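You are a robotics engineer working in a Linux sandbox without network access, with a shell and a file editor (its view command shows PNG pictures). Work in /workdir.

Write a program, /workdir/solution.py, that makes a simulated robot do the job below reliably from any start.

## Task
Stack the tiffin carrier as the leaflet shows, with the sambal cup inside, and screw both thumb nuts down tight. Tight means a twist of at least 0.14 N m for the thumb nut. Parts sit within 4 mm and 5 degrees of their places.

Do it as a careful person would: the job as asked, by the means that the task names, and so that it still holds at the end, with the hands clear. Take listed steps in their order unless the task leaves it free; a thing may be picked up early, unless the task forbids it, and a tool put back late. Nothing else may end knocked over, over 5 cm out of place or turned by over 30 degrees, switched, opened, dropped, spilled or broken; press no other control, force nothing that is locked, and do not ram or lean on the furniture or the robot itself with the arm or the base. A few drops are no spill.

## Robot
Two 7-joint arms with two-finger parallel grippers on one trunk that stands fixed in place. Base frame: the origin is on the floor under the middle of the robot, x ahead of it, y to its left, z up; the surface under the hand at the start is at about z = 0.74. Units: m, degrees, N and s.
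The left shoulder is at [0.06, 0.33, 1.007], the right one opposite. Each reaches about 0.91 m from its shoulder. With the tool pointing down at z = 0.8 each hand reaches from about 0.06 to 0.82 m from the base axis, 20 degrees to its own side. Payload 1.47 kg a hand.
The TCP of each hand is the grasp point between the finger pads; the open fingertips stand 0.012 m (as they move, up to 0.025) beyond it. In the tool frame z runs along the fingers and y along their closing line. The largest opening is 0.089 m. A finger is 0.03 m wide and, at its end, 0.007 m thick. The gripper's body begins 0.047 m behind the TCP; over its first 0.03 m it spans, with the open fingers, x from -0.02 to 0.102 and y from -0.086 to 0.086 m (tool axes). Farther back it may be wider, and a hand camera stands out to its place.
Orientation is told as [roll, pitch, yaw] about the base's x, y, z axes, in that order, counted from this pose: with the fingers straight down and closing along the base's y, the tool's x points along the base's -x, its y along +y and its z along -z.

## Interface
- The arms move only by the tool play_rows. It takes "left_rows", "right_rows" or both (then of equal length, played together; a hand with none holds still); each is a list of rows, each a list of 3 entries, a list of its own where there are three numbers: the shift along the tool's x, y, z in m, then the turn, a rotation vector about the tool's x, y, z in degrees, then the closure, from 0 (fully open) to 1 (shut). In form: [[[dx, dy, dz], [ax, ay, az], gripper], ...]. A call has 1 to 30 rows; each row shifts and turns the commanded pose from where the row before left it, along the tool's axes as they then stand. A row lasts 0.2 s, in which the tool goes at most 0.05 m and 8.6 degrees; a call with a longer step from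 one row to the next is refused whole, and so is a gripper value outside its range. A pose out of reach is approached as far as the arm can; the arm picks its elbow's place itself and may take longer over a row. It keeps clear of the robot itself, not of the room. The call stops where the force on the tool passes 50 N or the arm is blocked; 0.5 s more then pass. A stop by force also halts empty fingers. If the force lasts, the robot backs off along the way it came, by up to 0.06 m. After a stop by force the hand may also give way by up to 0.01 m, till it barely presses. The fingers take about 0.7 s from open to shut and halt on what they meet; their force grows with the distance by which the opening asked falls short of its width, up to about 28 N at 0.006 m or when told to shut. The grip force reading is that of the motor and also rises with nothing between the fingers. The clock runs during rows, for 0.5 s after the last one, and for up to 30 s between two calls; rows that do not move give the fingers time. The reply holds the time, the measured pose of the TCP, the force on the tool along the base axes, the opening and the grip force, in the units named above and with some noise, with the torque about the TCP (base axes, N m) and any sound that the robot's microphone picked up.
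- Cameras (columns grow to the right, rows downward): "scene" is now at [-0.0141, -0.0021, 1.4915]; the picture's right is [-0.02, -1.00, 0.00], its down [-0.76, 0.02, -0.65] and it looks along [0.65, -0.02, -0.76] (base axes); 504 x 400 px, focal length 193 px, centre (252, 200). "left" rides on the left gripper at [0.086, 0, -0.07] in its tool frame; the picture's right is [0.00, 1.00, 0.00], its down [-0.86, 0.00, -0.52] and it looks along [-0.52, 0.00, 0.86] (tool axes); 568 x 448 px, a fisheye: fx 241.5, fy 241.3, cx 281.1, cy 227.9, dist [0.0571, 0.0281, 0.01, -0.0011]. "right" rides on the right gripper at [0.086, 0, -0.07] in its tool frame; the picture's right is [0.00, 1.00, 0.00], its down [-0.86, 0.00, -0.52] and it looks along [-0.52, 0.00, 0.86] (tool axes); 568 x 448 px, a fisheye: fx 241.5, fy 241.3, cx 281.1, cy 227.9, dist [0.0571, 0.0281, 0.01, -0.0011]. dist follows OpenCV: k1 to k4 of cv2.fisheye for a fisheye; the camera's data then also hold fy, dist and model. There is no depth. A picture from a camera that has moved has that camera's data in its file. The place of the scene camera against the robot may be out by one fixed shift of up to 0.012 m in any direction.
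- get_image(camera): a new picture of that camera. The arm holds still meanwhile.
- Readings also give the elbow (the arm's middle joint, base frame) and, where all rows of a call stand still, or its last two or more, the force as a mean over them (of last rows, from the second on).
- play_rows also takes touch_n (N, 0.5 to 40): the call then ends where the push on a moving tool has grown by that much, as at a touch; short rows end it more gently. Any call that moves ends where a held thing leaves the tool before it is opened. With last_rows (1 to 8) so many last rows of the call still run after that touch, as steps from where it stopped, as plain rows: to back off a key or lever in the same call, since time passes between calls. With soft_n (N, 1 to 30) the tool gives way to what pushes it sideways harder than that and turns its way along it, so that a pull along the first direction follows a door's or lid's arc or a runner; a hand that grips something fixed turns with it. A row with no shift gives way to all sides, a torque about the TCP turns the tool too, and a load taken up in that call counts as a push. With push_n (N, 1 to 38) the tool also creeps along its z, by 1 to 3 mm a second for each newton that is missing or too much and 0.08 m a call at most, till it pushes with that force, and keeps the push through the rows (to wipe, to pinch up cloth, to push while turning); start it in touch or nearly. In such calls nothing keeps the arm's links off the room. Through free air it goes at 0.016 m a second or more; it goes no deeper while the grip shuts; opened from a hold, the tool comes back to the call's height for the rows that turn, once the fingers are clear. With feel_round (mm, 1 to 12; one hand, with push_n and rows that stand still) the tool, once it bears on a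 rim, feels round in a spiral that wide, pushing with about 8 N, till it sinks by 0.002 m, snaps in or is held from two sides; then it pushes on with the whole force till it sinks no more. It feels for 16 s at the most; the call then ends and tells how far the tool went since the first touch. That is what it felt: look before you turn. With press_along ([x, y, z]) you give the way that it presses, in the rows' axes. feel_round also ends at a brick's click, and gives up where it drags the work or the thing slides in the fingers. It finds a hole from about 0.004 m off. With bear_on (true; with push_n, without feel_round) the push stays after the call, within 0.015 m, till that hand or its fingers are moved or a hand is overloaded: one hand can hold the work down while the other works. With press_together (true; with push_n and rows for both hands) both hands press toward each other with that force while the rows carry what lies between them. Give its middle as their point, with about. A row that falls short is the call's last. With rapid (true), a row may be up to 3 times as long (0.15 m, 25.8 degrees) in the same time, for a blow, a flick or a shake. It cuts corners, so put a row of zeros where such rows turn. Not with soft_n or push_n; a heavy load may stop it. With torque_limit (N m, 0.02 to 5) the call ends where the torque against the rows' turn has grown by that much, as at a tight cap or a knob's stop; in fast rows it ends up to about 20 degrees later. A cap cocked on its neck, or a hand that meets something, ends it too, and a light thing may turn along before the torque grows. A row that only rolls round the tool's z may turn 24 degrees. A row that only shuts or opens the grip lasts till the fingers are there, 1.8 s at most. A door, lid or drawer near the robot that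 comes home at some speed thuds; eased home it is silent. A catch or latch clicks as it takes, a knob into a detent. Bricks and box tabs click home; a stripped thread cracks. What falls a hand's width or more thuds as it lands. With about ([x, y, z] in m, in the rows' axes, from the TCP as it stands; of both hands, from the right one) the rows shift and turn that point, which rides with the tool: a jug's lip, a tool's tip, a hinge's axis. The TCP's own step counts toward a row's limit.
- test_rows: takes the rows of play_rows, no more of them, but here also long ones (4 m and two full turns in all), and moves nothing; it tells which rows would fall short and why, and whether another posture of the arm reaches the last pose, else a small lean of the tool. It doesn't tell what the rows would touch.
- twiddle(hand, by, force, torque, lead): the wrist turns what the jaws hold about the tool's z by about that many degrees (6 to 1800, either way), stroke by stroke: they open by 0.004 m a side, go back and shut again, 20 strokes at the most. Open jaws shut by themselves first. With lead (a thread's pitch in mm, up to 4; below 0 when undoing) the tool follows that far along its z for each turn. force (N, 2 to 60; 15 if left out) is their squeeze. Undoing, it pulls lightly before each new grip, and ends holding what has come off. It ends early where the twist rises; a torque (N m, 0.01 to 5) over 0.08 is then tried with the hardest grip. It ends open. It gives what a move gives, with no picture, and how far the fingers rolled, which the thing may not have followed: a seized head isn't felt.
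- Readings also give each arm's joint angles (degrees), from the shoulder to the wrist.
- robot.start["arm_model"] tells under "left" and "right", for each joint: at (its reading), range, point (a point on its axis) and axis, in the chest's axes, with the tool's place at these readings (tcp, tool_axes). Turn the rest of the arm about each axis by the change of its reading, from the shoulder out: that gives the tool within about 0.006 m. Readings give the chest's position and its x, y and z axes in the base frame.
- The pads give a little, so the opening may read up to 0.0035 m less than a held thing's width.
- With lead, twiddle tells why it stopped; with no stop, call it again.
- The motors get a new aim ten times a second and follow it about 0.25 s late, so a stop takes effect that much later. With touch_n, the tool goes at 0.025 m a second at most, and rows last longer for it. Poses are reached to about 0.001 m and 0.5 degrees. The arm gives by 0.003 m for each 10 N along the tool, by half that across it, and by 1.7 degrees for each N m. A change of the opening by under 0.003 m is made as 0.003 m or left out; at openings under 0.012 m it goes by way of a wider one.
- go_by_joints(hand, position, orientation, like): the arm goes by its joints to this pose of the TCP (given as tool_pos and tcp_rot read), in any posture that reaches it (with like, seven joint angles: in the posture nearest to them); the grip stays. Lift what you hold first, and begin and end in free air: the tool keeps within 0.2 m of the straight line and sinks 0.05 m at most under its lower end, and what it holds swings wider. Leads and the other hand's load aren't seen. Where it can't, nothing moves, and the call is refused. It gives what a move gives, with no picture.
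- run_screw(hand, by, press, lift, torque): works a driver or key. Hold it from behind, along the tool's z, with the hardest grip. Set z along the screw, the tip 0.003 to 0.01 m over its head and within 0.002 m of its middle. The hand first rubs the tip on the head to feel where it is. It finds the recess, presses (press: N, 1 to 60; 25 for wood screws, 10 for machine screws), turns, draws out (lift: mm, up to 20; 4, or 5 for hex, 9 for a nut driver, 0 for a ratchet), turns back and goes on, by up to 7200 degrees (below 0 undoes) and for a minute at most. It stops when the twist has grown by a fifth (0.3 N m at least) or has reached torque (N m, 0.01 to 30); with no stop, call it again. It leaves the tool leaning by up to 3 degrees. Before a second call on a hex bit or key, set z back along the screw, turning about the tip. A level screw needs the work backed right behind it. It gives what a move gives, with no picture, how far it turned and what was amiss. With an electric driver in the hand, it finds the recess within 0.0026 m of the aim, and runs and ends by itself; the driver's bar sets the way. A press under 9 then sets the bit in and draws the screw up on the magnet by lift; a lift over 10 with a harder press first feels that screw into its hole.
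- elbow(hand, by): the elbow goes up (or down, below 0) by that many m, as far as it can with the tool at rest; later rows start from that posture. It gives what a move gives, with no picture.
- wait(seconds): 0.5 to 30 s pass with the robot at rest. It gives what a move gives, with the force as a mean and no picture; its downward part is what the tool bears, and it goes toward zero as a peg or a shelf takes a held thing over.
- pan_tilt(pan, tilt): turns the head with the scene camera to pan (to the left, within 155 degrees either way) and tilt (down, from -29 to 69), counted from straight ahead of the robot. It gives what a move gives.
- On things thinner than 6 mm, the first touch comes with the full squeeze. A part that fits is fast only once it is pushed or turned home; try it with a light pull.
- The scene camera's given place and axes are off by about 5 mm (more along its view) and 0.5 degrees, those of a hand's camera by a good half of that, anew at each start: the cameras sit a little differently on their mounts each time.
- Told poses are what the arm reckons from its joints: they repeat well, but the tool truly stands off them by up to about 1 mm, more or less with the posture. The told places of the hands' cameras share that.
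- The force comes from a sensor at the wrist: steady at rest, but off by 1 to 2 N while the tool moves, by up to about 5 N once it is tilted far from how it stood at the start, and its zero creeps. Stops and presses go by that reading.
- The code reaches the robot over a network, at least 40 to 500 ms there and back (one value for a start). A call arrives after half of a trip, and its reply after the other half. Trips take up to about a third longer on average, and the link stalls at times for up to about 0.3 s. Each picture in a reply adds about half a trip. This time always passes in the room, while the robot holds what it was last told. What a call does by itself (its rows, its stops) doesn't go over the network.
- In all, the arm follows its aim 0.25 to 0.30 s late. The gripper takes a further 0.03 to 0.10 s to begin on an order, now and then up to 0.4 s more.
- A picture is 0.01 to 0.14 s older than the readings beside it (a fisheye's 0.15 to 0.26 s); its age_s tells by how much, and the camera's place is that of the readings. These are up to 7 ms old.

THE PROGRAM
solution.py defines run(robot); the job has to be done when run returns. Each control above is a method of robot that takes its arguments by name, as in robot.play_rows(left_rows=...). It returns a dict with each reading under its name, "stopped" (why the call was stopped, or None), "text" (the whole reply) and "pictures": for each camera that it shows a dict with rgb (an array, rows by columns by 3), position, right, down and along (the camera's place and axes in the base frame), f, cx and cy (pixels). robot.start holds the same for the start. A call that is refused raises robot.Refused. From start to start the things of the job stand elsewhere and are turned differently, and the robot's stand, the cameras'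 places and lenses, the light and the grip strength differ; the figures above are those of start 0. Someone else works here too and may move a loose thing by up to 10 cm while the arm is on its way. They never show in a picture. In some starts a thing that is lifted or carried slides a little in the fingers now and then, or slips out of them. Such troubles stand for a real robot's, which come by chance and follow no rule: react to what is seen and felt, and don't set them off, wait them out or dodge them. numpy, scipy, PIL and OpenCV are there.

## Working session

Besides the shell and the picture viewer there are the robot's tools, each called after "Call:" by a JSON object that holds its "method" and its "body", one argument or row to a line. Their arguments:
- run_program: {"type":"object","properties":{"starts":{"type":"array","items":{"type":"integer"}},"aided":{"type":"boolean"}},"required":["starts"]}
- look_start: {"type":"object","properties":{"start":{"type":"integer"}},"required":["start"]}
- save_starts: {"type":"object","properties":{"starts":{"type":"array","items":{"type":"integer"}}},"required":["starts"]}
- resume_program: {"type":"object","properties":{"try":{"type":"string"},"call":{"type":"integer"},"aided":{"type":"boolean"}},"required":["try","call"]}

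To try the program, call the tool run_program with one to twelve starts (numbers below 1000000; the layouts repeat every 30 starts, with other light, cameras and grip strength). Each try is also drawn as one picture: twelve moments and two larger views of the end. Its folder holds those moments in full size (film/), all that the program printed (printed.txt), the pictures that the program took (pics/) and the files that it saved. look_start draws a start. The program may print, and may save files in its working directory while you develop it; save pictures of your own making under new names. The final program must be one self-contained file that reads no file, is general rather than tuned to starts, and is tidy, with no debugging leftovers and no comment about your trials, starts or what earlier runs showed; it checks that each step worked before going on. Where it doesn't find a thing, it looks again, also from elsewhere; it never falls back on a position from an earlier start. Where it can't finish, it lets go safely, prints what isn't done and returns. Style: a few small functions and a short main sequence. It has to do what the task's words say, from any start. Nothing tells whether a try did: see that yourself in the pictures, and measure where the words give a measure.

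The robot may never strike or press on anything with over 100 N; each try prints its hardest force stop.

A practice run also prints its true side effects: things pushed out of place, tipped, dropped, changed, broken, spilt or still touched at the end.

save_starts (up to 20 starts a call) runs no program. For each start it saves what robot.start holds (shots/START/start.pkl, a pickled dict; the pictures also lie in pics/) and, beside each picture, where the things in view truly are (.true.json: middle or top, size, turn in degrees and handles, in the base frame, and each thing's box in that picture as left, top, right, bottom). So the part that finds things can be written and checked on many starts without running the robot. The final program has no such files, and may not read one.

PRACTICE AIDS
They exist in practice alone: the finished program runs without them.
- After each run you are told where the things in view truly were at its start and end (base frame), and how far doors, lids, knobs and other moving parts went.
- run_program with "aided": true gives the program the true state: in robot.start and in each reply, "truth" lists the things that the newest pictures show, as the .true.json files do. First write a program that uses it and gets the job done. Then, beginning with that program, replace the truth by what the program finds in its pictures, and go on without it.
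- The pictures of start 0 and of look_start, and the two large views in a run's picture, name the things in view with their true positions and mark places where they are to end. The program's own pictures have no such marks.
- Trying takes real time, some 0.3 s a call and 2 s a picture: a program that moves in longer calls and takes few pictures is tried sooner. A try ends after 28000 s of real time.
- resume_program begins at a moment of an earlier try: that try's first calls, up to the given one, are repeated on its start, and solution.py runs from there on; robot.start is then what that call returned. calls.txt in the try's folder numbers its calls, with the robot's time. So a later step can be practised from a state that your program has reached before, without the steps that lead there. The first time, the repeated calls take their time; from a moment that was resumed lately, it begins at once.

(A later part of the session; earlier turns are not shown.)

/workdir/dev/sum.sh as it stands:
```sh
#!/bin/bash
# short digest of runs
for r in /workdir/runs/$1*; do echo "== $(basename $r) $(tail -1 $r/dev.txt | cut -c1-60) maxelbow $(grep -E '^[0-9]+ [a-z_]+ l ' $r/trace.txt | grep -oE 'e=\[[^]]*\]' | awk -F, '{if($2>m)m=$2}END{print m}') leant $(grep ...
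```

Call:
{"method": "run_program", "body": {
  "starts": [43,202,226,227,228,229,231,233,235,236,237,238],
  "aided": true
}}

```text
start 43: the program crashed; ended at 1131 s after 480 calls; force stops 0; side effects: none; picture: runs/028_start43/film.png
truly, at the start (base frame, m): carrier frame middle [0.668, -0.008, 0.847], turned -86.0 degrees; green tiffin tin middle [0.71, -0.363, 0.773], turned -3.0 degrees; yellow tiffin tin middle [0.708, 0.34, 0.773], turned 3.0 degrees; red tiffin tin middle [0.715, 0.19, 0.773], turned 3.0 degrees; sambal cup middle [0.592, 0.26, 0.761], turned -177.0 degrees; tiffin lid middle [0.743, -0.222, 0.76], turned 177.0 degrees; carrying handle middle [0.59, -0.268, 0.769], turned -93.0 degrees; thumb nut middle [0.578, 0.344, 0.752], turned -177.0 degrees; thumb nut middle [0.586, 0.174, 0.752], turned -177.0 degrees; beige tray middle [0.677, 0.264, 0.747], turned -87.0 degrees; hall door lever middle [0.189, 0.622, 1.021], turned to -0.0 degrees (shut 0.0, open 40.0)
truly, at the end (base frame, m): carrier frame middle [0.593, 0.003, 0.847], turned -116.0 degrees; green tiffin tin middle [0.593, 0.004, 0.774], turned 64.0 degrees; yellow tiffin tin middle [0.594, 0.002, 0.826], turned 64.0 degrees; red tiffin tin middle [0.593, 0.002, 0.878], turned -116.0 degrees; tiffin lid middle [0.593, 0.004, 0.917], turned -146.0 degrees; carrying handle middle [0.593, 0.004, 0.958], turned -116.0 degrees; thumb nut middle [0.626, 0.073, 0.946], turned -154.0 degrees; thumb nut middle [0.586, 0.174, 0.752], turned -177.0 degrees; beige tray middle [0.677, 0.264, 0.747], turned -87.0 degrees; cream tray middle [0.684, -0.293, 0.747], turned -93.0 degrees; tiffin leaflet middle [0.982, 0.238, 0.873], turned -85.0 degrees
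truly, parts that move: hall door lever turns from 0 (shut) to 40 (open) degrees: -0 at the start, -0 to -0 on the way, -0 at the end
Trouble: the sambal cup is not where it was seen
Trouble: the sambal cup does not sit in its place
Trouble: the fingers do not close on the sambal cup
Trouble: the sambal cup does not sit in its place
Trouble: the fingers do not close on the sambal cup
Trouble: the sambal cup does not sit in its place
Trouble: the sambal cup is out of reach
Trouble: the sambal cup does not sit in its place
Traceback (most recent call last):
  File "solution.py", line 1136, in run
    try: _run(SPY[0])
         ~~~~^^^^^^^^
  File "solution.py", line 1058, in run
    tried(bench, assemble)
    ~~~~~^^^^^^^^^^^^^^^^^
  File "solution.py", line 945, in tried
    step(bench, *arguments)
    ~~~~^^^^^^^^^^^^^^^^^^^
  File "solution.py", line 1053, in assemble
    screw_down(bench, nut)
    ~~~~~~~~~~^^^^^^^^^^^^
  File "solution.py", line 996, in screw_down
    tight = tried(bench, turn_nut, arm, nut)
  File "solution.py", line 945, in tried
    step(bench, *arguments)
    ~~~~^^^^^^^^^^^^^^^^^^^
  File "solution.py", line 1112, in g
    r=f(*a,**k); after(r,*a); return r
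                 ~~~~~^^^^^^
  File "solution.py", line 1127, in <lambda>
    wrapfn('turn_nut',lambda r,b,a,n: say(' turned',n.seat[2],a.reading['fingers rolled']))
                                                              ~~~~~~~~~^^^^^^^^^^^^^^^^^^
KeyError: 'fingers rolled'

start 202: the program crashed; ended at 747 s after 359 calls; force stops 0; side effects: none; picture: runs/028_start202/film.png
truly, at the start (base frame, m): carrier frame middle [0.646, 0.014, 0.847], turned -22.0 degrees; green tiffin tin middle [0.667, -0.32, 0.773], turned 0.0 degrees; yellow tiffin tin middle [0.661, 0.391, 0.773], turned 5.0 degrees; red tiffin tin middle [0.674, 0.242, 0.773], turned 5.0 degrees; sambal cup middle [0.548, 0.306, 0.761], turned -175.0 degrees; tiffin lid middle [0.692, -0.177, 0.76], turned 180.0 degrees; carrying handle middle [0.542, -0.232, 0.769], turned -90.0 degrees; thumb nut middle [0.531, 0.39, 0.752], turned -175.0 degrees; thumb nut middle [0.546, 0.22, 0.752], turned -175.0 degrees; beige tray middle [0.633, 0.314, 0.747], turned -85.0 degrees
truly, at the end (base frame, m): carrier frame middle [0.552, 0.056, 0.847], turned -26.0 degrees; green tiffin tin middle [0.553, 0.055, 0.774], turned -26.0 degrees; yellow tiffin tin middle [0.553, 0.056, 0.826], turned -26.0 degrees; red tiffin tin middle [0.553, 0.056, 0.878], turned -26.0 degrees; tiffin lid middle [0.552, 0.056, 0.917], turned -115.0 degrees; carrying handle middle [0.553, 0.056, 0.958], turned 154.0 degrees; thumb nut middle [0.531, 0.39, 0.752], turned -175.0 degrees; thumb nut middle [0.482, 0.09, 0.946], turned 154.0 degrees; cream tray middle [0.637, -0.252, 0.747], turned -90.0 degrees; beige tray middle [0.633, 0.314, 0.747], turned -85.0 degrees
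Traceback (most recent call last):
  File "solution.py", line 1136, in run
    try: _run(SPY[0])
         ~~~~^^^^^^^^
  File "solution.py", line 1058, in run
    tried(bench, assemble)
    ~~~~~^^^^^^^^^^^^^^^^^
  File "solution.py", line 945, in tried
    step(bench, *arguments)
    ~~~~^^^^^^^^^^^^^^^^^^^
  File "solution.py", line 1053, in assemble
    screw_down(bench, nut)
    ~~~~~~~~~~^^^^^^^^^^^^
  File "solution.py", line 996, in screw_down
    tight = tried(bench, turn_nut, arm, nut)
  File "solution.py", line 945, in tried
    step(bench, *arguments)
    ~~~~^^^^^^^^^^^^^^^^^^^
  File "solution.py", line 1112, in g
    r=f(*a,**k); after(r,*a); return r
                 ~~~~~^^^^^^
  File "solution.py", line 1127, in <lambda>
    wrapfn('turn_nut',lambda r,b,a,n: say(' turned',n.seat[2],a.reading['fingers rolled']))
                                                              ~~~~~~~~~^^^^^^^^^^^^^^^^^^
KeyError: 'fingers rolled'

start 226: the program crashed; ended at 767 s after 378 calls; force stops 0; side effects: none; picture: runs/028_start226/film.png
truly, at the start (base frame, m): carrier frame middle [0.599, 0.1, 0.847], turned 103.0 degrees; green tiffin tin middle [0.66, -0.268, 0.773], turned 0.0 degrees; yellow tiffin tin middle [0.664, 0.447, 0.773], turned -2.0 degrees; red tiffin tin middle [0.659, 0.297, 0.773], turned -2.0 degrees; sambal cup middle [0.542, 0.376, 0.761], turned 178.0 degrees; tiffin lid middle [0.685, -0.125, 0.76], turned 180.0 degrees; carrying handle middle [0.535, -0.18, 0.769], turned -90.0 degrees; thumb nut middle [0.534, 0.461, 0.752], turned 178.0 degrees; thumb nut middle [0.535, 0.26, 0.752], turned 175.0 degrees; beige tray middle [0.627, 0.373, 0.747], turned -92.0 degrees; cream tray middle [0.63,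 -0.2, 0.747], turned -90.0 degrees
truly, at the end (base frame, m): carrier frame middle [0.57, 0.071, 0.847], turned 102.0 degrees; green tiffin tin middle [0.571, 0.07, 0.774], turned 102.0 degrees; yellow tiffin tin middle [0.569, 0.07, 0.826], turned -78.0 degrees; red tiffin tin middle [0.571, 0.07, 0.878], turned -78.0 degrees; tiffin lid middle [0.571, 0.07, 0.917], turned 162.0 degrees; carrying handle middle [0.57, 0.071, 0.958], turned -79.0 degrees; thumb nut middle [0.554, 0.147, 0.946], turned 133.0 degrees; thumb nut middle [0.535, 0.26, 0.752], turned 175.0 degrees; cream tray middle [0.63, -0.2, 0.747], turned -90.0 degrees; beige tray middle [0.627, 0.373, 0.747], turned -92.0 degrees
truly, parts that move: hall door lever turns from 0 (shut) to 40 (open) degrees: -0 at the start, -0 to -0 on the way, -0 at the end
Trouble: the red tin is not where it was seen
Trouble: the red tin does not sit in its place
Traceback (most recent call last):
  File "solution.py", line 1136, in run
    try: _run(SPY[0])
         ~~~~^^^^^^^^
  File "solution.py", line 1058, in run
    tried(bench, assemble)
    ~~~~~^^^^^^^^^^^^^^^^^
  File "solution.py", line 945, in tried
    step(bench, *arguments)
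    ~~~~^^^^^^^^^^^^^^^^^^^
  File "solution.py", line 1053, in assemble
    screw_down(bench, nut)
    ~~~~~~~~~~^^^^^^^^^^^^
  File "solution.py", line 996, in screw_down
    tight = tried(bench, turn_nut, arm, nut)
  File "solution.py", line 945, in tried
    step(bench, *arguments)
    ~~~~^^^^^^^^^^^^^^^^^^^
  File "solution.py", line 1112, in g
    r=f(*a,**k); after(r,*a); return r
                 ~~~~~^^^^^^
  File "solution.py", line 1127, in <lambda>
    wrapfn('turn_nut',lambda r,b,a,n: say(' turned',n.seat[2],a.reading['fingers rolled']))
                                                              ~~~~~~~~~^^^^^^^^^^^^^^^^^^
KeyError: 'fingers rolled'

start 227: the program crashed; ended at 771 s after 391 calls; force stops 0; side effects: none; picture: runs/028_start227/film.png
truly, at the start (base frame, m): carrier frame middle [0.651, -0.027, 0.847], turned -25.0 degrees; green tiffin tin middle [0.727, -0.364, 0.773], turned -1.0 degrees; yellow tiffin tin middle [0.71, 0.341, 0.773], turned -5.0 degrees; red tiffin tin middle [0.698, 0.191, 0.773], turned -5.0 degrees; sambal cup middle [0.584, 0.276, 0.761], turned 175.0 degrees; tiffin lid middle [0.755, -0.222, 0.76], turned 179.0 degrees; carrying handle middle [0.604, -0.273, 0.769], turned -91.0 degrees; thumb nut middle [0.581, 0.361, 0.752], turned 175.0 degrees; thumb nut middle [0.54, 0.148, 0.752], turned 0.0 degrees; hall door lever middle [0.189, 0.622, 1.021], turned to -0.0 degrees (shut 0.0, open 40.0); cream tray middle [0.699, -0.295, 0.747], turned -91.0 degrees; beige tray middle [0.669, 0.269, 0.747], turned -95.0 degrees
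truly, at the end (base frame, m): carrier frame middle [0.603, 0.002, 0.847], turned 55.0 degrees; green tiffin tin middle [0.603, 0.003, 0.774], turned 55.0 degrees; yellow tiffin tin middle [0.603, 0.003, 0.826], turned 55.0 degrees; red tiffin tin middle [0.604, 0.002, 0.878], turned 55.0 degrees; tiffin lid middle [0.605, 0.002, 0.917], turned -155.0 degrees; carrying handle middle [0.604, 0.001, 0.958], turned -125.0 degrees; thumb nut middle [0.558, -0.062, 0.946], turned 77.0 degrees; thumb nut middle [0.54, 0.148, 0.752], turned 0.0 degrees; beige tray middle [0.669, 0.269, 0.747], turned -95.0 degrees; cream tray middle [0.699, -0.295, 0.747], turned -91.0 degrees; hall door lever middle [0.189, 0.622, 1.021], turned to -0.0 degrees (shut 0.0, open 40.0)
truly, parts that move: hall door lever turns from 0 (shut) to 40 (open) degrees: -0 at the start, -0 to -0 on the way, -0 at the end
Trouble: the handle does not sit right in the fingers
Trouble: the handle does not sit in its place
Traceback (most recent call last):
  File "solution.py", line 1136, in run
    try: _run(SPY[0])
         ~~~~^^^^^^^^
  File "solution.py", line 1058, in run
    tried(bench, assemble)
    ~~~~~^^^^^^^^^^^^^^^^^
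  File "solution.py", line 945, in tried
    step(bench, *arguments)
    ~~~~^^^^^^^^^^^^^^^^^^^
  File "solution.py", line 1053, in assemble
    screw_down(bench, nut)
    ~~~~~~~~~~^^^^^^^^^^^^
  File "solution.py", line 996, in screw_down
    tight = tried(bench, turn_nut, arm, nut)
  File "solution.py", line 945, in tried
    step(bench, *arguments)
    ~~~~^^^^^^^^^^^^^^^^^^^
  File "solution.py", line 1112, in g
    r=f(*a,**k); after(r,*a); return r
                 ~~~~~^^^^^^
  File "solution.py", line 1127, in <lambda>
    wrapfn('turn_nut',lambda r,b,a,n: say(' turned',n.seat[2],a.reading['fingers rolled']))
                                                              ~~~~~~~~~^^^^^^^^^^^^^^^^^^
KeyError: 'fingers rolled'

start 228: the program crashed; ended at 793 s after 401 calls; force stops 0; side effects: none; picture: runs/028_start228/film.png
truly, at the start (base frame, m): carrier frame middle [0.601, 0.079, 0.847], turned 154.0 degrees; green tiffin tin middle [0.66, -0.268, 0.773], turned 0.0 degrees; yellow tiffin tin middle [0.653, 0.439, 0.773], turned 7.0 degrees; red tiffin tin middle [0.671, 0.29, 0.773], turned 7.0 degrees; sambal cup middle [0.543, 0.35, 0.761], turned -173.0 degrees; tiffin lid middle [0.685, -0.125, 0.76], turned 180.0 degrees; carrying handle middle [0.535, -0.18, 0.769], turned -90.0 degrees; thumb nut middle [0.523, 0.433, 0.752], turned -173.0 degrees; thumb nut middle [0.543, 0.264, 0.752], turned -173.0 degrees; cream tray middle [0.63, -0.2, 0.747], turned -90.0 degrees; beige tray middle [0.627, 0.36, 0.747], turned -83.0 degrees
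truly, at the end (base frame, m): carrier frame middle [0.555, 0.072, 0.847], turned 152.0 degrees; green tiffin tin middle [0.556, 0.072, 0.774], turned -28.0 degrees; yellow tiffin tin middle [0.555, 0.071, 0.826], turned -28.0 degrees; red tiffin tin middle [0.556, 0.071, 0.878], turned -27.0 degrees; tiffin lid middle [0.556, 0.072, 0.917], turned -150.0 degrees; carrying handle middle [0.556, 0.071, 0.958], turned 153.0 degrees; thumb nut middle [0.486, 0.108, 0.946], turned 152.0 degrees; thumb nut middle [0.543, 0.264, 0.752], turned -173.0 degrees; cream tray middle [0.63, -0.2, 0.747], turned -90.0 degrees; beige tray middle [0.627, 0.36, 0.747], turned -83.0 degrees
Trouble: the fingers do not close on the lid
Trouble: the lid does not sit in its place
Traceback (most recent call last):
  File "solution.py", line 1136, in run
    try: _run(SPY[0])
         ~~~~^^^^^^^^
  File "solution.py", line 1058, in run
    tried(bench, assemble)
    ~~~~~^^^^^^^^^^^^^^^^^
  File "solution.py", line 945, in tried
    step(bench, *arguments)
    ~~~~^^^^^^^^^^^^^^^^^^^
  File "solution.py", line 1053, in assemble
    screw_down(bench, nut)
    ~~~~~~~~~~^^^^^^^^^^^^
  File "solution.py", line 996, in screw_down
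    tight = tried(bench, turn_nut, arm, nut)
  File "solution.py", line 945, in tried
    step(bench, *arguments)
    ~~~~^^^^^^^^^^^^^^^^^^^
  File "solution.py", line 1112, in g
    r=f(*a,**k); after(r,*a); return r
                 ~~~~~^^^^^^
  File "solution.py", line 1127, in <lambda>
    wrapfn('turn_nut',lambda r,b,a,n: say(' turned',n.seat[2],a.reading['fingers rolled']))
                                                              ~~~~~~~~~^^^^^^^^^^^^^^^^^^
KeyError: 'fingers rolled'

start 229: the program crashed; ended at 703 s after 333 calls; force stops 0; side effects: none; picture: runs/028_start229/film.png
truly, at the start (base frame, m): carrier frame middle [0.595, 0.016, 0.847], turned -98.0 degrees; green tiffin tin middle [0.61, -0.318, 0.773], turned 0.0 degrees; yellow tiffin tin middle [0.606, 0.385, 0.773], turned 1.0 degrees; red tiffin tin middle [0.609, 0.235, 0.773], turned 1.0 degrees; sambal cup middle [0.487, 0.308, 0.761], turned -179.0 degrees; tiffin lid middle [0.635, -0.175, 0.76], turned 180.0 degrees; carrying handle middle [0.485, -0.23, 0.769], turned -90.0 degrees; thumb nut middle [0.476, 0.392, 0.752], turned -179.0 degrees; thumb nut middle [0.479, 0.223, 0.752], turned -179.0 degrees; cream tray middle [0.58, -0.25, 0.747], turned -90.0 degrees; beige tray middle [0.572, 0.309, 0.747], turned -89.0 degrees
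truly, at the end (base frame, m): carrier frame middle [0.596, 0.017, 0.847], turned -97.0 degrees; green tiffin tin middle [0.597, 0.015, 0.774], turned -97.0 degrees; yellow tiffin tin middle [0.596, 0.016, 0.826], turned 83.0 degrees; red tiffin tin middle [0.597, 0.016, 0.878], turned 83.0 degrees; tiffin lid middle [0.596, 0.016, 0.917], turned 173.0 degrees; carrying handle middle [0.595, 0.016, 0.958], turned -97.0 degrees; thumb nut middle [0.476, 0.392, 0.752], turned -179.0 degrees; thumb nut middle [0.605, 0.094, 0.946], turned 114.0 degrees; cream tray middle [0.58, -0.25, 0.747], turned -90.0 degrees; beige tray middle [0.572, 0.309, 0.747], turned -89.0 degrees; tiffin leaflet middle [0.89, 0.251, 0.873], turned -109.0 degrees
Traceback (most recent call last):
  File "solution.py", line 1136, in run
    try: _run(SPY[0])
         ~~~~^^^^^^^^
  File "solution.py", line 1058, in run
    tried(bench, assemble)
    ~~~~~^^^^^^^^^^^^^^^^^
  File "solution.py", line 945, in tried
    step(bench, *arguments)
    ~~~~^^^^^^^^^^^^^^^^^^^
  File "solution.py", line 1053, in assemble
    screw_down(bench, nut)
    ~~~~~~~~~~^^^^^^^^^^^^
  File "solution.py", line 996, in screw_down
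    tight = tried(bench, turn_nut, arm, nut)
  File "solution.py", line 945, in tried
    step(bench, *arguments)
    ~~~~^^^^^^^^^^^^^^^^^^^
  File "solution.py", line 1112, in g
    r=f(*a,**k); after(r,*a); return r
                 ~~~~~^^^^^^
  File "solution.py", line 1127, in <lambda>
    wrapfn('turn_nut',lambda r,b,a,n: say(' turned',n.seat[2],a.reading['fingers rolled']))
                                                              ~~~~~~~~~^^^^^^^^^^^^^^^^^^
KeyError: 'fingers rolled'

start 231: the program crashed; ended at 768 s after 355 calls; force stops 0; side effects: none; picture: runs/028_start231/film.png
truly, at the start (base frame, m): carrier frame middle [0.757, -0.014, 0.847], turned 131.0 degrees; green tiffin tin middle [0.76, -0.368, 0.773], turned 0.0 degrees; yellow tiffin tin middle [0.76, 0.348, 0.773], turned -3.0 degrees; red tiffin tin middle [0.752, 0.198, 0.773], turned -3.0 degrees; sambal cup middle [0.636, 0.28, 0.761], turned 177.0 degrees; tiffin lid middle [0.755, -0.228, 0.76], turned -91.0 degrees; carrying handle middle [0.635, -0.28, 0.769], turned -90.0 degrees; thumb nut middle [0.63, 0.365, 0.752], turned 177.0 degrees; thumb nut middle [0.602, 0.149, 0.752], turned 79.0 degrees; hall door lever middle [0.239, 0.622, 1.021], turned to -0.0 degrees (shut 0.0, open 40.0); beige tray middle [0.721, 0.275, 0.747], turned -93.0 degrees; cream tray middle [0.73, -0.3, 0.747], turned -90.0 degrees
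truly, at the end (base frame, m): carrier frame middle [0.639, 0.008, 0.847], turned 62.0 degrees; green tiffin tin middle [0.639, 0.008, 0.774], turned 62.0 degrees; yellow tiffin tin middle [0.64, 0.008, 0.826], turned 62.0 degrees; red tiffin tin middle [0.639, 0.008, 0.878], turned 62.0 degrees; tiffin lid middle [0.639, 0.009, 0.917], turned -59.0 degrees; carrying handle middle [0.64, 0.009, 0.958], turned -118.0 degrees; thumb nut middle [0.676, 0.077, 0.946], turned -146.0 degrees; beige tray middle [0.721, 0.275, 0.747], turned -93.0 degrees; cream tray middle [0.73, -0.3, 0.747], turned -90.0 degrees
truly, parts that move: hall door lever turns from 0 (shut) to 40 (open) degrees: -0 at the start, -0 to -0 on the way, -0 at the end
Traceback (most recent call last):
  File "solution.py", line 1136, in run
    try: _run(SPY[0])
         ~~~~^^^^^^^^
  File "solution.py", line 1058, in run
    tried(bench, assemble)
    ~~~~~^^^^^^^^^^^^^^^^^
  File "solution.py", line 945, in tried
    step(bench, *arguments)
    ~~~~^^^^^^^^^^^^^^^^^^^
  File "solution.py", line 1053, in assemble
    screw_down(bench, nut)
    ~~~~~~~~~~^^^^^^^^^^^^
  File "solution.py", line 996, in screw_down
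    tight = tried(bench, turn_nut, arm, nut)
  File "solution.py", line 945, in tried
    step(bench, *arguments)
    ~~~~^^^^^^^^^^^^^^^^^^^
  File "solution.py", line 1112, in g
    r=f(*a,**k); after(r,*a); return r
                 ~~~~~^^^^^^
  File "solution.py", line 1127, in <lambda>
    wrapfn('turn_nut',lambda r,b,a,n: say(' turned',n.seat[2],a.reading['fingers rolled']))
                                                              ~~~~~~~~~^^^^^^^^^^^^^^^^^^
KeyError: 'fingers rolled'

start 233: the program crashed; ended at 772 s after 384 calls; force stops 0; side effects: none; picture: runs/028_start233/film.png
truly, at the start (base frame, m): carrier frame middle [0.673, 0.013, 0.847], turned 176.0 degrees; green tiffin tin middle [0.693, -0.319, 0.773], turned 2.0 degrees; yellow tiffin tin middle [0.664, 0.383, 0.773], turned 4.0 degrees; red tiffin tin middle [0.673, 0.233, 0.773], turned 4.0 degrees; sambal cup middle [0.549, 0.3, 0.761], turned -176.0 degrees; tiffin lid middle [0.713, -0.175, 0.76], turned -178.0 degrees; carrying handle middle [0.565, -0.236, 0.769], turned -88.0 degrees; thumb nut middle [0.533, 0.384, 0.752], turned -176.0 degrees; thumb nut middle [0.544, 0.215, 0.752], turned -176.0 degrees; beige tray middle [0.634, 0.306, 0.747], turned -86.0 degrees; cream tray middle [0.661, -0.252, 0.747], turned -88.0 degrees
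truly, at the end (base frame, m): carrier frame middle [0.562, 0.064, 0.847], turned -178.0 degrees; green tiffin tin middle [0.563, 0.064, 0.774], turned 2.0 degrees; yellow tiffin tin middle [0.563, 0.064, 0.826], turned 2.0 degrees; red tiffin tin middle [0.563, 0.064, 0.878], turned 2.0 degrees; tiffin lid middle [0.563, 0.065, 0.917], turned -148.0 degrees; carrying handle middle [0.563, 0.063, 0.958], turned -178.0 degrees; thumb nut middle [0.484, 0.061, 0.946], turned 152.0 degrees; thumb nut middle [0.544, 0.215, 0.752], turned -176.0 degrees; cream tray middle [0.661, -0.252, 0.747], turned -88.0 degrees; beige tray middle [0.634, 0.306, 0.747], turned -86.0 degrees
Trouble: the fingers do not close on the sambal cup
Trouble: the sambal cup does not sit in its place
Traceback (most recent call last):
  File "solution.py", line 1136, in run
    try: _run(SPY[0])
         ~~~~^^^^^^^^
  File "solution.py", line 1058, in run
    tried(bench, assemble)
    ~~~~~^^^^^^^^^^^^^^^^^
  File "solution.py", line 945, in tried
    step(bench, *arguments)
    ~~~~^^^^^^^^^^^^^^^^^^^
  File "solution.py", line 1053, in assemble
    screw_down(bench, nut)
    ~~~~~~~~~~^^^^^^^^^^^^
  File "solution.py", line 996, in screw_down
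    tight = tried(bench, turn_nut, arm, nut)
  File "solution.py", line 945, in tried
    step(bench, *arguments)
    ~~~~^^^^^^^^^^^^^^^^^^^
  File "solution.py", line 1112, in g
    r=f(*a,**k); after(r,*a); return r
                 ~~~~~^^^^^^
  File "solution.py", line 1127, in <lambda>
    wrapfn('turn_nut',lambda r,b,a,n: say(' turned',n.seat[2],a.reading['fingers rolled']))
                                                              ~~~~~~~~~^^^^^^^^^^^^^^^^^^
KeyError: 'fingers rolled'

start 235: the program crashed; ended at 764 s after 350 calls; force stops 0; side effects: none; picture: runs/028_start235/film.png
truly, at the start (base frame, m): carrier frame middle [0.607, -0.005, 0.847], turned 161.0 degrees; green tiffin tin middle [0.66, -0.368, 0.773], turned 0.0 degrees; yellow tiffin tin middle [0.67, 0.348, 0.773], turned 2.0 degrees; red tiffin tin middle [0.674, 0.198, 0.773], turned 2.0 degrees; sambal cup middle [0.552, 0.269, 0.761], turned -178.0 degrees; tiffin lid middle [0.685, -0.225, 0.76], turned 180.0 degrees; carrying handle middle [0.535, -0.28, 0.769], turned -90.0 degrees; thumb nut middle [0.54, 0.354, 0.752], turned -178.0 degrees; thumb nut middle [0.531, 0.147, 0.752], turned -175.0 degrees; beige tray middle [0.637, 0.272, 0.747], turned -88.0 degrees; hall door lever middle [0.139, 0.622, 1.021], turned to -0.0 degrees (shut 0.0, open 40.0)
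truly, at the end (base frame, m): carrier frame middle [0.535, 0.026, 0.847], turned 157.0 degrees; green tiffin tin middle [0.535, 0.024, 0.774], turned -23.0 degrees; yellow tiffin tin middle [0.536, 0.026, 0.826], turned -23.0 degrees; red tiffin tin middle [0.536, 0.025, 0.878], turned -23.0 degrees; tiffin lid middle [0.535, 0.026, 0.917], turned -174.0 degrees; carrying handle middle [0.535, 0.025, 0.958], turned 157.0 degrees; thumb nut middle [0.54, 0.354, 0.752], turned -178.0 degrees; thumb nut middle [0.463, 0.057, 0.946], turned 75.0 degrees; cream tray middle [0.63, -0.3, 0.747], turned -90.0 degrees; beige tray middle [0.637, 0.272, 0.747], turned -88.0 degrees
truly, parts that move: hall door lever turns from 0 (shut) to 40 (open) degrees: -0 at the start, -0 to -0 on the way, -0 at the end
Traceback (most recent call last):
  File "solution.py", line 1136, in run
    try: _run(SPY[0])
         ~~~~^^^^^^^^
  File "solution.py", line 1058, in run
    tried(bench, assemble)
    ~~~~~^^^^^^^^^^^^^^^^^
  File "solution.py", line 945, in tried
    step(bench, *arguments)
    ~~~~^^^^^^^^^^^^^^^^^^^
  File "solution.py", line 1053, in assemble
    screw_down(bench, nut)
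    ~~~~~~~~~~^^^^^^^^^^^^
  File "solution.py", line 996, in screw_down
    tight = tried(bench, turn_nut, arm, nut)
  File "solution.py", line 945, in tried
    step(bench, *arguments)
    ~~~~^^^^^^^^^^^^^^^^^^^
  File "solution.py", line 1112, in g
    r=f(*a,**k); after(r,*a); return r
                 ~~~~~^^^^^^
  File "solution.py", line 1127, in <lambda>
    wrapfn('turn_nut',lambda r,b,a,n: say(' turned',n.seat[2],a.reading['fingers rolled']))
                                                              ~~~~~~~~~^^^^^^^^^^^^^^^^^^
KeyError: 'fingers rolled'

start 236: the program crashed; ended at 890 s after 422 calls; force stops 0; side effects: none; picture: runs/028_start236/film.png
truly, at the start (base frame, m): carrier frame middle [0.613, -0.061, 0.847], turned -180.0 degrees; green tiffin tin middle [0.68, -0.42, 0.773], turned 10.0 degrees; yellow tiffin tin middle [0.672, 0.297, 0.773], turned -1.0 degrees; red tiffin tin middle [0.668, 0.147, 0.773], turned -1.0 degrees; sambal cup middle [0.55, 0.225, 0.761], turned 179.0 degrees; tiffin lid middle [0.681, -0.275, 0.76], turned -170.0 degrees; carrying handle middle [0.542, -0.354, 0.769], turned -80.0 degrees; thumb nut middle [0.542, 0.31, 0.752], turned 179.0 degrees; thumb nut middle [0.535, 0.103, 0.752], turned -151.0 degrees; beige tray middle [0.635, 0.223, 0.747], turned -91.0 degrees; cream tray middle [0.639, -0.358, 0.747], turned -80.0 degrees
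truly, at the end (base frame, m): carrier frame middle [0.575, -0.034, 0.847], turned -135.0 degrees; green tiffin tin middle [0.576, -0.034, 0.774], turned 45.0 degrees; yellow tiffin tin middle [0.576, -0.033, 0.826], turned 45.0 degrees; red tiffin tin middle [0.576, -0.033, 0.878], turned 45.0 degrees; tiffin lid middle [0.576, -0.033, 0.917], turned -165.0 degrees; carrying handle middle [0.575, -0.032, 0.958], turned 45.0 degrees; thumb nut middle [0.63, 0.022, 0.946], turned -165.0 degrees; thumb nut middle [0.535, 0.103, 0.752], turned -151.0 degrees; beige tray middle [0.635, 0.223, 0.747], turned -91.0 degrees; cream tray middle [0.639, -0.358, 0.747], turned -80.0 degrees; tiffin leaflet middle [0.936, 0.15, 0.873], turned -90.0 degrees
truly, parts that move: hall door lever turns from 0 (shut) to 40 (open) degrees: -0 at the start, -0 to -0 on the way, -0 at the end
Trouble: the fingers do not go round the red tin
Trouble: the red tin does not sit in its place
Traceback (most recent call last):
  File "solution.py", line 1136, in run
    try: _run(SPY[0])
         ~~~~^^^^^^^^
  File "solution.py", line 1058, in run
    tried(bench, assemble)
    ~~~~~^^^^^^^^^^^^^^^^^
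  File "solution.py", line 945, in tried
    step(bench, *arguments)
    ~~~~^^^^^^^^^^^^^^^^^^^
  File "solution.py", line 1053, in assemble
    screw_down(bench, nut)
    ~~~~~~~~~~^^^^^^^^^^^^
  File "solution.py", line 996, in screw_down
    tight = tried(bench, turn_nut, arm, nut)
  File "solution.py", line 945, in tried
    step(bench, *arguments)
    ~~~~^^^^^^^^^^^^^^^^^^^
  File "solution.py", line 1112, in g
    r=f(*a,**k); after(r,*a); return r
                 ~~~~~^^^^^^
  File "solution.py", line 1127, in <lambda>
    wrapfn('turn_nut',lambda r,b,a,n: say(' turned',n.seat[2],a.reading['fingers rolled']))
                                                              ~~~~~~~~~^^^^^^^^^^^^^^^^^^
KeyError: 'fingers rolled'

start 237: the program crashed; ended at 747 s after 347 calls; force stops 0; side effects: none; picture: runs/028_start237/film.png
truly, at the start (base frame, m): carrier frame middle [0.621, 0.003, 0.847], turned -90.0 degrees; green tiffin tin middle [0.618, -0.366, 0.773], turned 3.0 degrees; yellow tiffin tin middle [0.622, 0.339, 0.773], turned 1.0 degrees; red tiffin tin middle [0.624, 0.189, 0.773], turned 1.0 degrees; sambal cup middle [0.503, 0.263, 0.761], turned -179.0 degrees; tiffin lid middle [0.635, -0.222, 0.76], turned -177.0 degrees; carrying handle middle [0.488, -0.285, 0.769], turned -87.0 degrees; thumb nut middle [0.606, 0.44, 0.748], turned -160.0 degrees; thumb nut middle [0.498, 0.142, 0.752], turned -162.0 degrees; beige tray middle [0.588, 0.263, 0.747], turned -89.0 degrees; cream tray middle [0.584, -0.299, 0.747], turned -87.0 degrees
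truly, at the end (base frame, m): carrier frame middle [0.612, 0.008, 0.847], turned -120.0 degrees; green tiffin tin middle [0.614, 0.008, 0.774], turned 60.0 degrees; yellow tiffin tin middle [0.613, 0.008, 0.826], turned 60.0 degrees; red tiffin tin middle [0.612, 0.008, 0.878], turned 59.0 degrees; tiffin lid middle [0.612, 0.009, 0.917], turned -150.0 degrees; carrying handle middle [0.612, 0.009, 0.958], turned -120.0 degrees; thumb nut middle [0.606, 0.44, 0.748], turned -160.0 degrees; thumb nut middle [0.652, 0.075, 0.946], turned -43.0 degrees; cream tray middle [0.584, -0.299, 0.747], turned -87.0 degrees; beige tray middle [0.588, 0.263, 0.747], turned -89.0 degrees; tiffin leaflet middle [0.897, 0.222, 0.873], turned -83.0 degrees
Traceback (most recent call last):
  File "solution.py", line 1136, in run
    try: _run(SPY[0])
         ~~~~^^^^^^^^
  File "solution.py", line 1058, in run
    tried(bench, assemble)
    ~~~~~^^^^^^^^^^^^^^^^^
  File "solution.py", line 945, in tried
    step(bench, *arguments)
    ~~~~^^^^^^^^^^^^^^^^^^^
  File "solution.py", line 1053, in assemble
    screw_down(bench, nut)
    ~~~~~~~~~~^^^^^^^^^^^^
  File "solution.py", line 996, in screw_down
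    tight = tried(bench, turn_nut, arm, nut)
  File "solution.py", line 945, in tried
    step(bench, *arguments)
    ~~~~^^^^^^^^^^^^^^^^^^^
  File "solution.py", line 1112, in g
    r=f(*a,**k); after(r,*a); return r
                 ~~~~~^^^^^^
  File "solution.py", line 1127, in <lambda>
    wrapfn('turn_nut',lambda r,b,a,n: say(' turned',n.seat[2],a.reading['fingers rolled']))
                                                              ~~~~~~~~~^^^^^^^^^^^^^^^^^^
KeyError: 'fingers rolled'

start 238: the program crashed; ended at 670 s after 349 calls; force stops 0; side effects: none; picture: runs/028_start238/film.png
truly, at the start (base frame, m): carrier frame middle [0.56, -0.117, 0.847], turned -80.0 degrees; green tiffin tin middle [0.627, -0.473, 0.773], turned 2.0 degrees; yellow tiffin tin middle [0.615, 0.245, 0.773], turned 0.0 degrees; red tiffin tin middle [0.615, 0.095, 0.773], turned 0.0 degrees; sambal cup middle [0.495, 0.17, 0.761], turned 180.0 degrees; tiffin lid middle [0.646, -0.329, 0.76], turned -178.0 degrees; carrying handle middle [0.498, -0.39, 0.769], turned -88.0 degrees; thumb nut middle [0.644, 0.338, 0.748], turned 12.0 degrees; thumb nut middle [0.498, 0.038, 0.752], turned -90.0 degrees; beige tray middle [0.58, 0.17, 0.747], turned -90.0 degrees
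truly, at the end (base frame, m): carrier frame middle [0.536, -0.077, 0.847], turned -141.0 degrees; green tiffin tin middle [0.537, -0.077, 0.774], turned 39.0 degrees; yellow tiffin tin middle [0.537, -0.076, 0.826], turned 39.0 degrees; red tiffin tin middle [0.537, -0.076, 0.878], turned 39.0 degrees; tiffin lid middle [0.537, -0.075, 0.917], turned -169.0 degrees; carrying handle middle [0.536, -0.076, 0.958], turned 39.0 degrees; thumb nut middle [0.597, -0.028, 0.946], turned -68.0 degrees; thumb nut middle [0.498, 0.038, 0.752], turned -90.0 degrees; cream tray middle [0.594, -0.406, 0.747], turned -88.0 degrees; beige tray middle [0.58, 0.17, 0.747], turned -90.0 degrees; tiffin leaflet middle [0.853, 0.142, 0.873], turned -84.0 degrees
Traceback (most recent call last):
  File "solution.py", line 1136, in run
    try: _run(SPY[0])
         ~~~~^^^^^^^^
  File "solution.py", line 1058, in run
    tried(bench, assemble)
    ~~~~~^^^^^^^^^^^^^^^^^
  File "solution.py", line 945, in tried
    step(bench, *arguments)
    ~~~~^^^^^^^^^^^^^^^^^^^
  File "solution.py", line 1053, in assemble
    screw_down(bench, nut)
    ~~~~~~~~~~^^^^^^^^^^^^
  File "solution.py", line 996, in screw_down
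    tight = tried(bench, turn_nut, arm, nut)
  File "solution.py", line 945, in tried
    step(bench, *arguments)
    ~~~~^^^^^^^^^^^^^^^^^^^
  File "solution.py", line 1112, in g
    r=f(*a,**k); after(r,*a); return r
                 ~~~~~^^^^^^
  File "solution.py", line 1127, in <lambda>
    wrapfn('turn_nut',lambda r,b,a,n: say(' turned',n.seat[2],a.reading['fingers rolled']))
                                                              ~~~~~~~~~^^^^^^^^^^^^^^^^^^
KeyError: 'fingers rolled'
```

```bash
cd /workdir && sed -i "s/,a.reading\['fingers rolled'\]))/))/" dev/tail.py && dev/sum.sh 028 | grep -v Traceback | cut -c1-110 | sed 's/KeyError.*maxelbow/maxelbow/'; grep -E "sambal" runs/028_start43/dev.txt | cut -c1-140; for a in "227 handle" "228 lid" "233 sambal" "236 red"; do set -- $a; echo == $1; grep -E "(see|found|took|inhand|!!).* $2" runs/028_start$1/dev.txt | cut -c1-130; done
```

```text
== 028_start202  maxelbow  0.3309 leant 0 touch2 1
== 028_start226  maxelbow  0.356 leant 0 touch2 0
#146 !! Trouble: the red tin is not where it was seen [0.22]
#154 !! Trouble: the red tin does not sit in its place [-0.07]
== 028_start227  maxelbow  0.3409 leant 0 touch2 0
#268 !! Trouble: the handle does not sit right in the fingers [0.66]
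#279 !! Trouble: the handle does not sit in its place [-0.12]
== 028_start228  maxelbow  0.3621 leant 0 touch2 2
#240 !! Trouble: the fingers do not close on the lid []
#251 !! Trouble: the lid does not sit in its place [0.34]
== 028_start229  maxelbow  0.3369 leant 0 touch2 0
== 028_start231  maxelbow  0.34 leant 0 touch2 0
== 028_start233  maxelbow  0.336 leant 0 touch2 0
#189 !! Trouble: the fingers do not close on the sambal cup []
#200 !! Trouble: the sambal cup does not sit in its place [0.17]
== 028_start235  maxelbow  0.3271 leant 0 touch2 0
== 028_start236  maxelbow  0.3549 leant 0 touch2 0
#151 !! Trouble: the fingers do not go round the red tin []
#162 !! Trouble: the red tin does not sit in its place [-0.09]
== 028_start237  maxelbow  0.3271 leant 0 touch2 0
== 028_start238  maxelbow  0.324 leant 0 touch2 0
== 028_start43  maxelbow  0.341 leant 0 touch2 0
#183 !! Trouble: the sambal cup is not where it was seen [0.28]
#191 !! Trouble: the sambal cup does not sit in its place [0.02]
#210 !! Trouble: the fingers do not close on the sambal cup []
#221 !! Trouble: the sambal cup does not sit in its place [0.08]
#245 !! Trouble: the fingers do not close on the sambal cup []
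#256 !! Trouble: the sambal cup does not sit in its place [0.07]
#278 !! Trouble: the sambal cup is out of reach []
#285 !! Trouble: the sambal cup does not sit in its place [0.02]
#16  found sambal cup (577.0 132.8 742.3 y-0.0 t0.0) err(-15.0 -127.2 -1.7 y0.0)
#179  see sambal cup 32take (571.5 141.7 744.0 y2.7 t0.0) err(-20.5 -118.3 0.0 y0.0) [0.5]
#183 !! Trouble: the sambal cup is not where it was seen [0.28]
#191 !! Trouble: the sambal cup does not sit in its place [0.02]
#197  found sambal cup (770.4 395.3 741.9 y-0.0 t0.0) err(178.4 135.3 -2.1 y0.0)
#200  see sambal cup 38take (782.3 394.2 744.0 y2.8 t0.0) err(190.3 134.2 0.0 y0.0) [0.49]
#204  see sambal cup 39take (790.8 385.6 744.0 y2.6 t0.0) err(198.8 125.6 0.0 y0.0) [0.39]
#210 !! Trouble: the fingers do not close on the sambal cup []
#221 !! Trouble: the sambal cup does not sit in its place [0.08]
#233  found sambal cup (775.1 385.9 742.2 y-0.0 t0.0) err(183.1 125.9 -1.8 y0.0)
#236  see sambal cup 46take (784.6 393.1 744.0 y2.8 t0.0) err(192.6 133.1 0.0 y0.0) [0.43]
#240  see sambal cup 47take (792.0 392.4 744.0 y2.4 t0.0) err(200.0 132.4 0.0 y0.0) [0.5]
#245 !! Trouble: the fingers do not close on the sambal cup []
#256 !! Trouble: the sambal cup does not sit in its place [0.07]
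#278  found sambal cup (891.0 322.8 741.9 y-0.0 t0.0) err(299.0 62.8 -2.1 y0.0)
#278 !! Trouble: the sambal cup is out of reach []
#285 !! Trouble: the sambal cup does not sit in its place [0.02]
#304  found sambal cup (588.4 264.2 741.4 y-0.0 t0.0) err(-3.6 4.2 -2.6 y0.0)
#308  see sambal cup 64take (591.8 264.0 744.0 y2.9 t0.0) err(-0.2 4.0 0.0 y0.0) [0.59]
#312  see sambal cup 65take (592.6 260.1 744.0 y2.9 t0.0) err(0.6 0.1 0.0 y0.0) [0.84]
#317  took sambal cup left (0.0 -0.0 42.2 y180.0 t0.0) 0.0516
#339 seated sambal cup [-0.9  1.2 -4.   1.6  1.5  0. ] [0.71] t 750.1
== 227
#16  found handle (607.6 -274.8 743.0 y88.8 t0.0) err(3.6 -1.8 -1.0 y-0.2)
#256  see handle 46take (603.7 -272.1 744.0 y88.7 t0.0) err(-0.3 0.9 0.0 y-0.3) [0.74]
#260  see handle 47take (603.6 -272.8 744.0 y88.4 t0.0) err(-0.4 0.2 0.0 y-0.6) [0.82]
#265  took handle right (0.0 -0.0 51.0 y180.0 t0.0) 0.0168
#268 !! Trouble: the handle does not sit right in the fingers [0.66]
#279 !! Trouble: the handle does not sit in its place [-0.12]
#286  found handle (605.9 -269.3 741.8 y89.1 t0.0) err(-0.1 0.7 -2.2 y-0.9)
#289  see handle 53take (605.6 -269.3 744.0 y89.5 t0.0) err(-0.4 0.7 0.0 y-0.5) [0.8]
#293  see handle 54take (605.5 -269.2 744.0 y89.4 t0.0) err(-0.5 0.8 0.0 y-0.6) [0.82]
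#299  took handle right (0.0 -0.0 51.0 y180.0 t0.0) 0.0168
== 228
#15  found lid (688.1 -122.4 744.7 y-0.0 t0.0) err(3.1 2.6 0.7 y0.0)
#231  see lid 41take (685.1 -125.3 744.0 y-0.1 t0.0) err(0.1 -0.3 0.0 y0.0) [0.71]
#235  see lid 42take (685.5 -125.9 744.0 y-0.1 t0.0) err(0.5 -0.9 0.0 y0.0) [0.59]
#240 !! Trouble: the fingers do not close on the lid []
#251 !! Trouble: the lid does not sit in its place [0.34]
#258  found lid (623.2 -123.1 744.8 y-0.0 t0.0) err(0.2 -1.1 0.8 y0.0)
#261  see lid 47take (623.5 -122.7 744.0 y-0.0 t0.0) err(0.5 -0.7 0.0 y0.0) [0.74]
#265  see lid 48take (623.7 -123.1 744.0 y-0.1 t0.0) err(0.7 -1.1 0.0 y0.0) [0.56]
#270  took lid right (0.0 0.0 43.5 y-150.0 t0.0) 0.0497
== 233
#16  found sambal cup (548.3 300.2 741.8 y-0.0 t0.0) err(-0.7 0.2 -2.2 y0.0)
#179  see sambal cup 32take (548.9 299.9 744.0 y3.7 t0.0) err(-0.1 -0.1 0.0 y0.0) [0.66]
#183  see sambal cup 33take (549.2 299.6 744.0 y3.8 t0.0) err(0.2 -0.4 0.0 y0.0) [0.75]
#189 !! Trouble: the fingers do not close on the sambal cup []
#200 !! Trouble: the sambal cup does not sit in its place [0.17]
#206  found sambal cup (598.5 285.4 741.7 y-0.0 t0.0) err(0.5 1.4 -2.3 y0.0)
#209  see sambal cup 38take (598.4 283.4 744.0 y3.8 t0.0) err(0.4 -0.6 0.0 y0.0) [0.74]
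#213  see sambal cup 39take (598.3 283.4 744.0 y3.8 t0.0) err(0.3 -0.6 0.0 y0.0) [0.72]
#219  took sambal cup left (0.0 -0.0 42.2 y180.0 t0.0) 0.0514
== 236
#16  found red tin (673.3 149.6 747.3 y-1.0 t0.0) err(5.3 2.6 3.3 y-0.0)
#142  see red tin 26take (669.8 148.9 744.0 y-1.3 t0.0) err(1.8 1.9 0.0 y-0.3) [0.62]
#146  see red tin 27take (669.2 148.8 744.0 y-0.9 t0.0) err(1.2 1.8 0.0 y0.1) [0.78]
#151 !! Trouble: the fingers do not go round the red tin []
#162 !! Trouble: the red tin does not sit in its place [-0.09]
#180  found red tin (670.3 237.2 743.2 y174.5 t0.0) err(-0.7 2.2 -0.8 y0.5)
#183  see red tin 36take (672.2 237.0 744.0 y174.8 t0.0) err(1.2 2.0 0.0 y0.8) [0.68]
#187  see red tin 37take (671.7 237.3 744.0 y174.7 t0.0) err(0.7 2.3 0.0 y0.7) [0.81]
#193  took red tin left (-0.0 -60.5 52.7 y-0.0 t0.0) 0.0062
```

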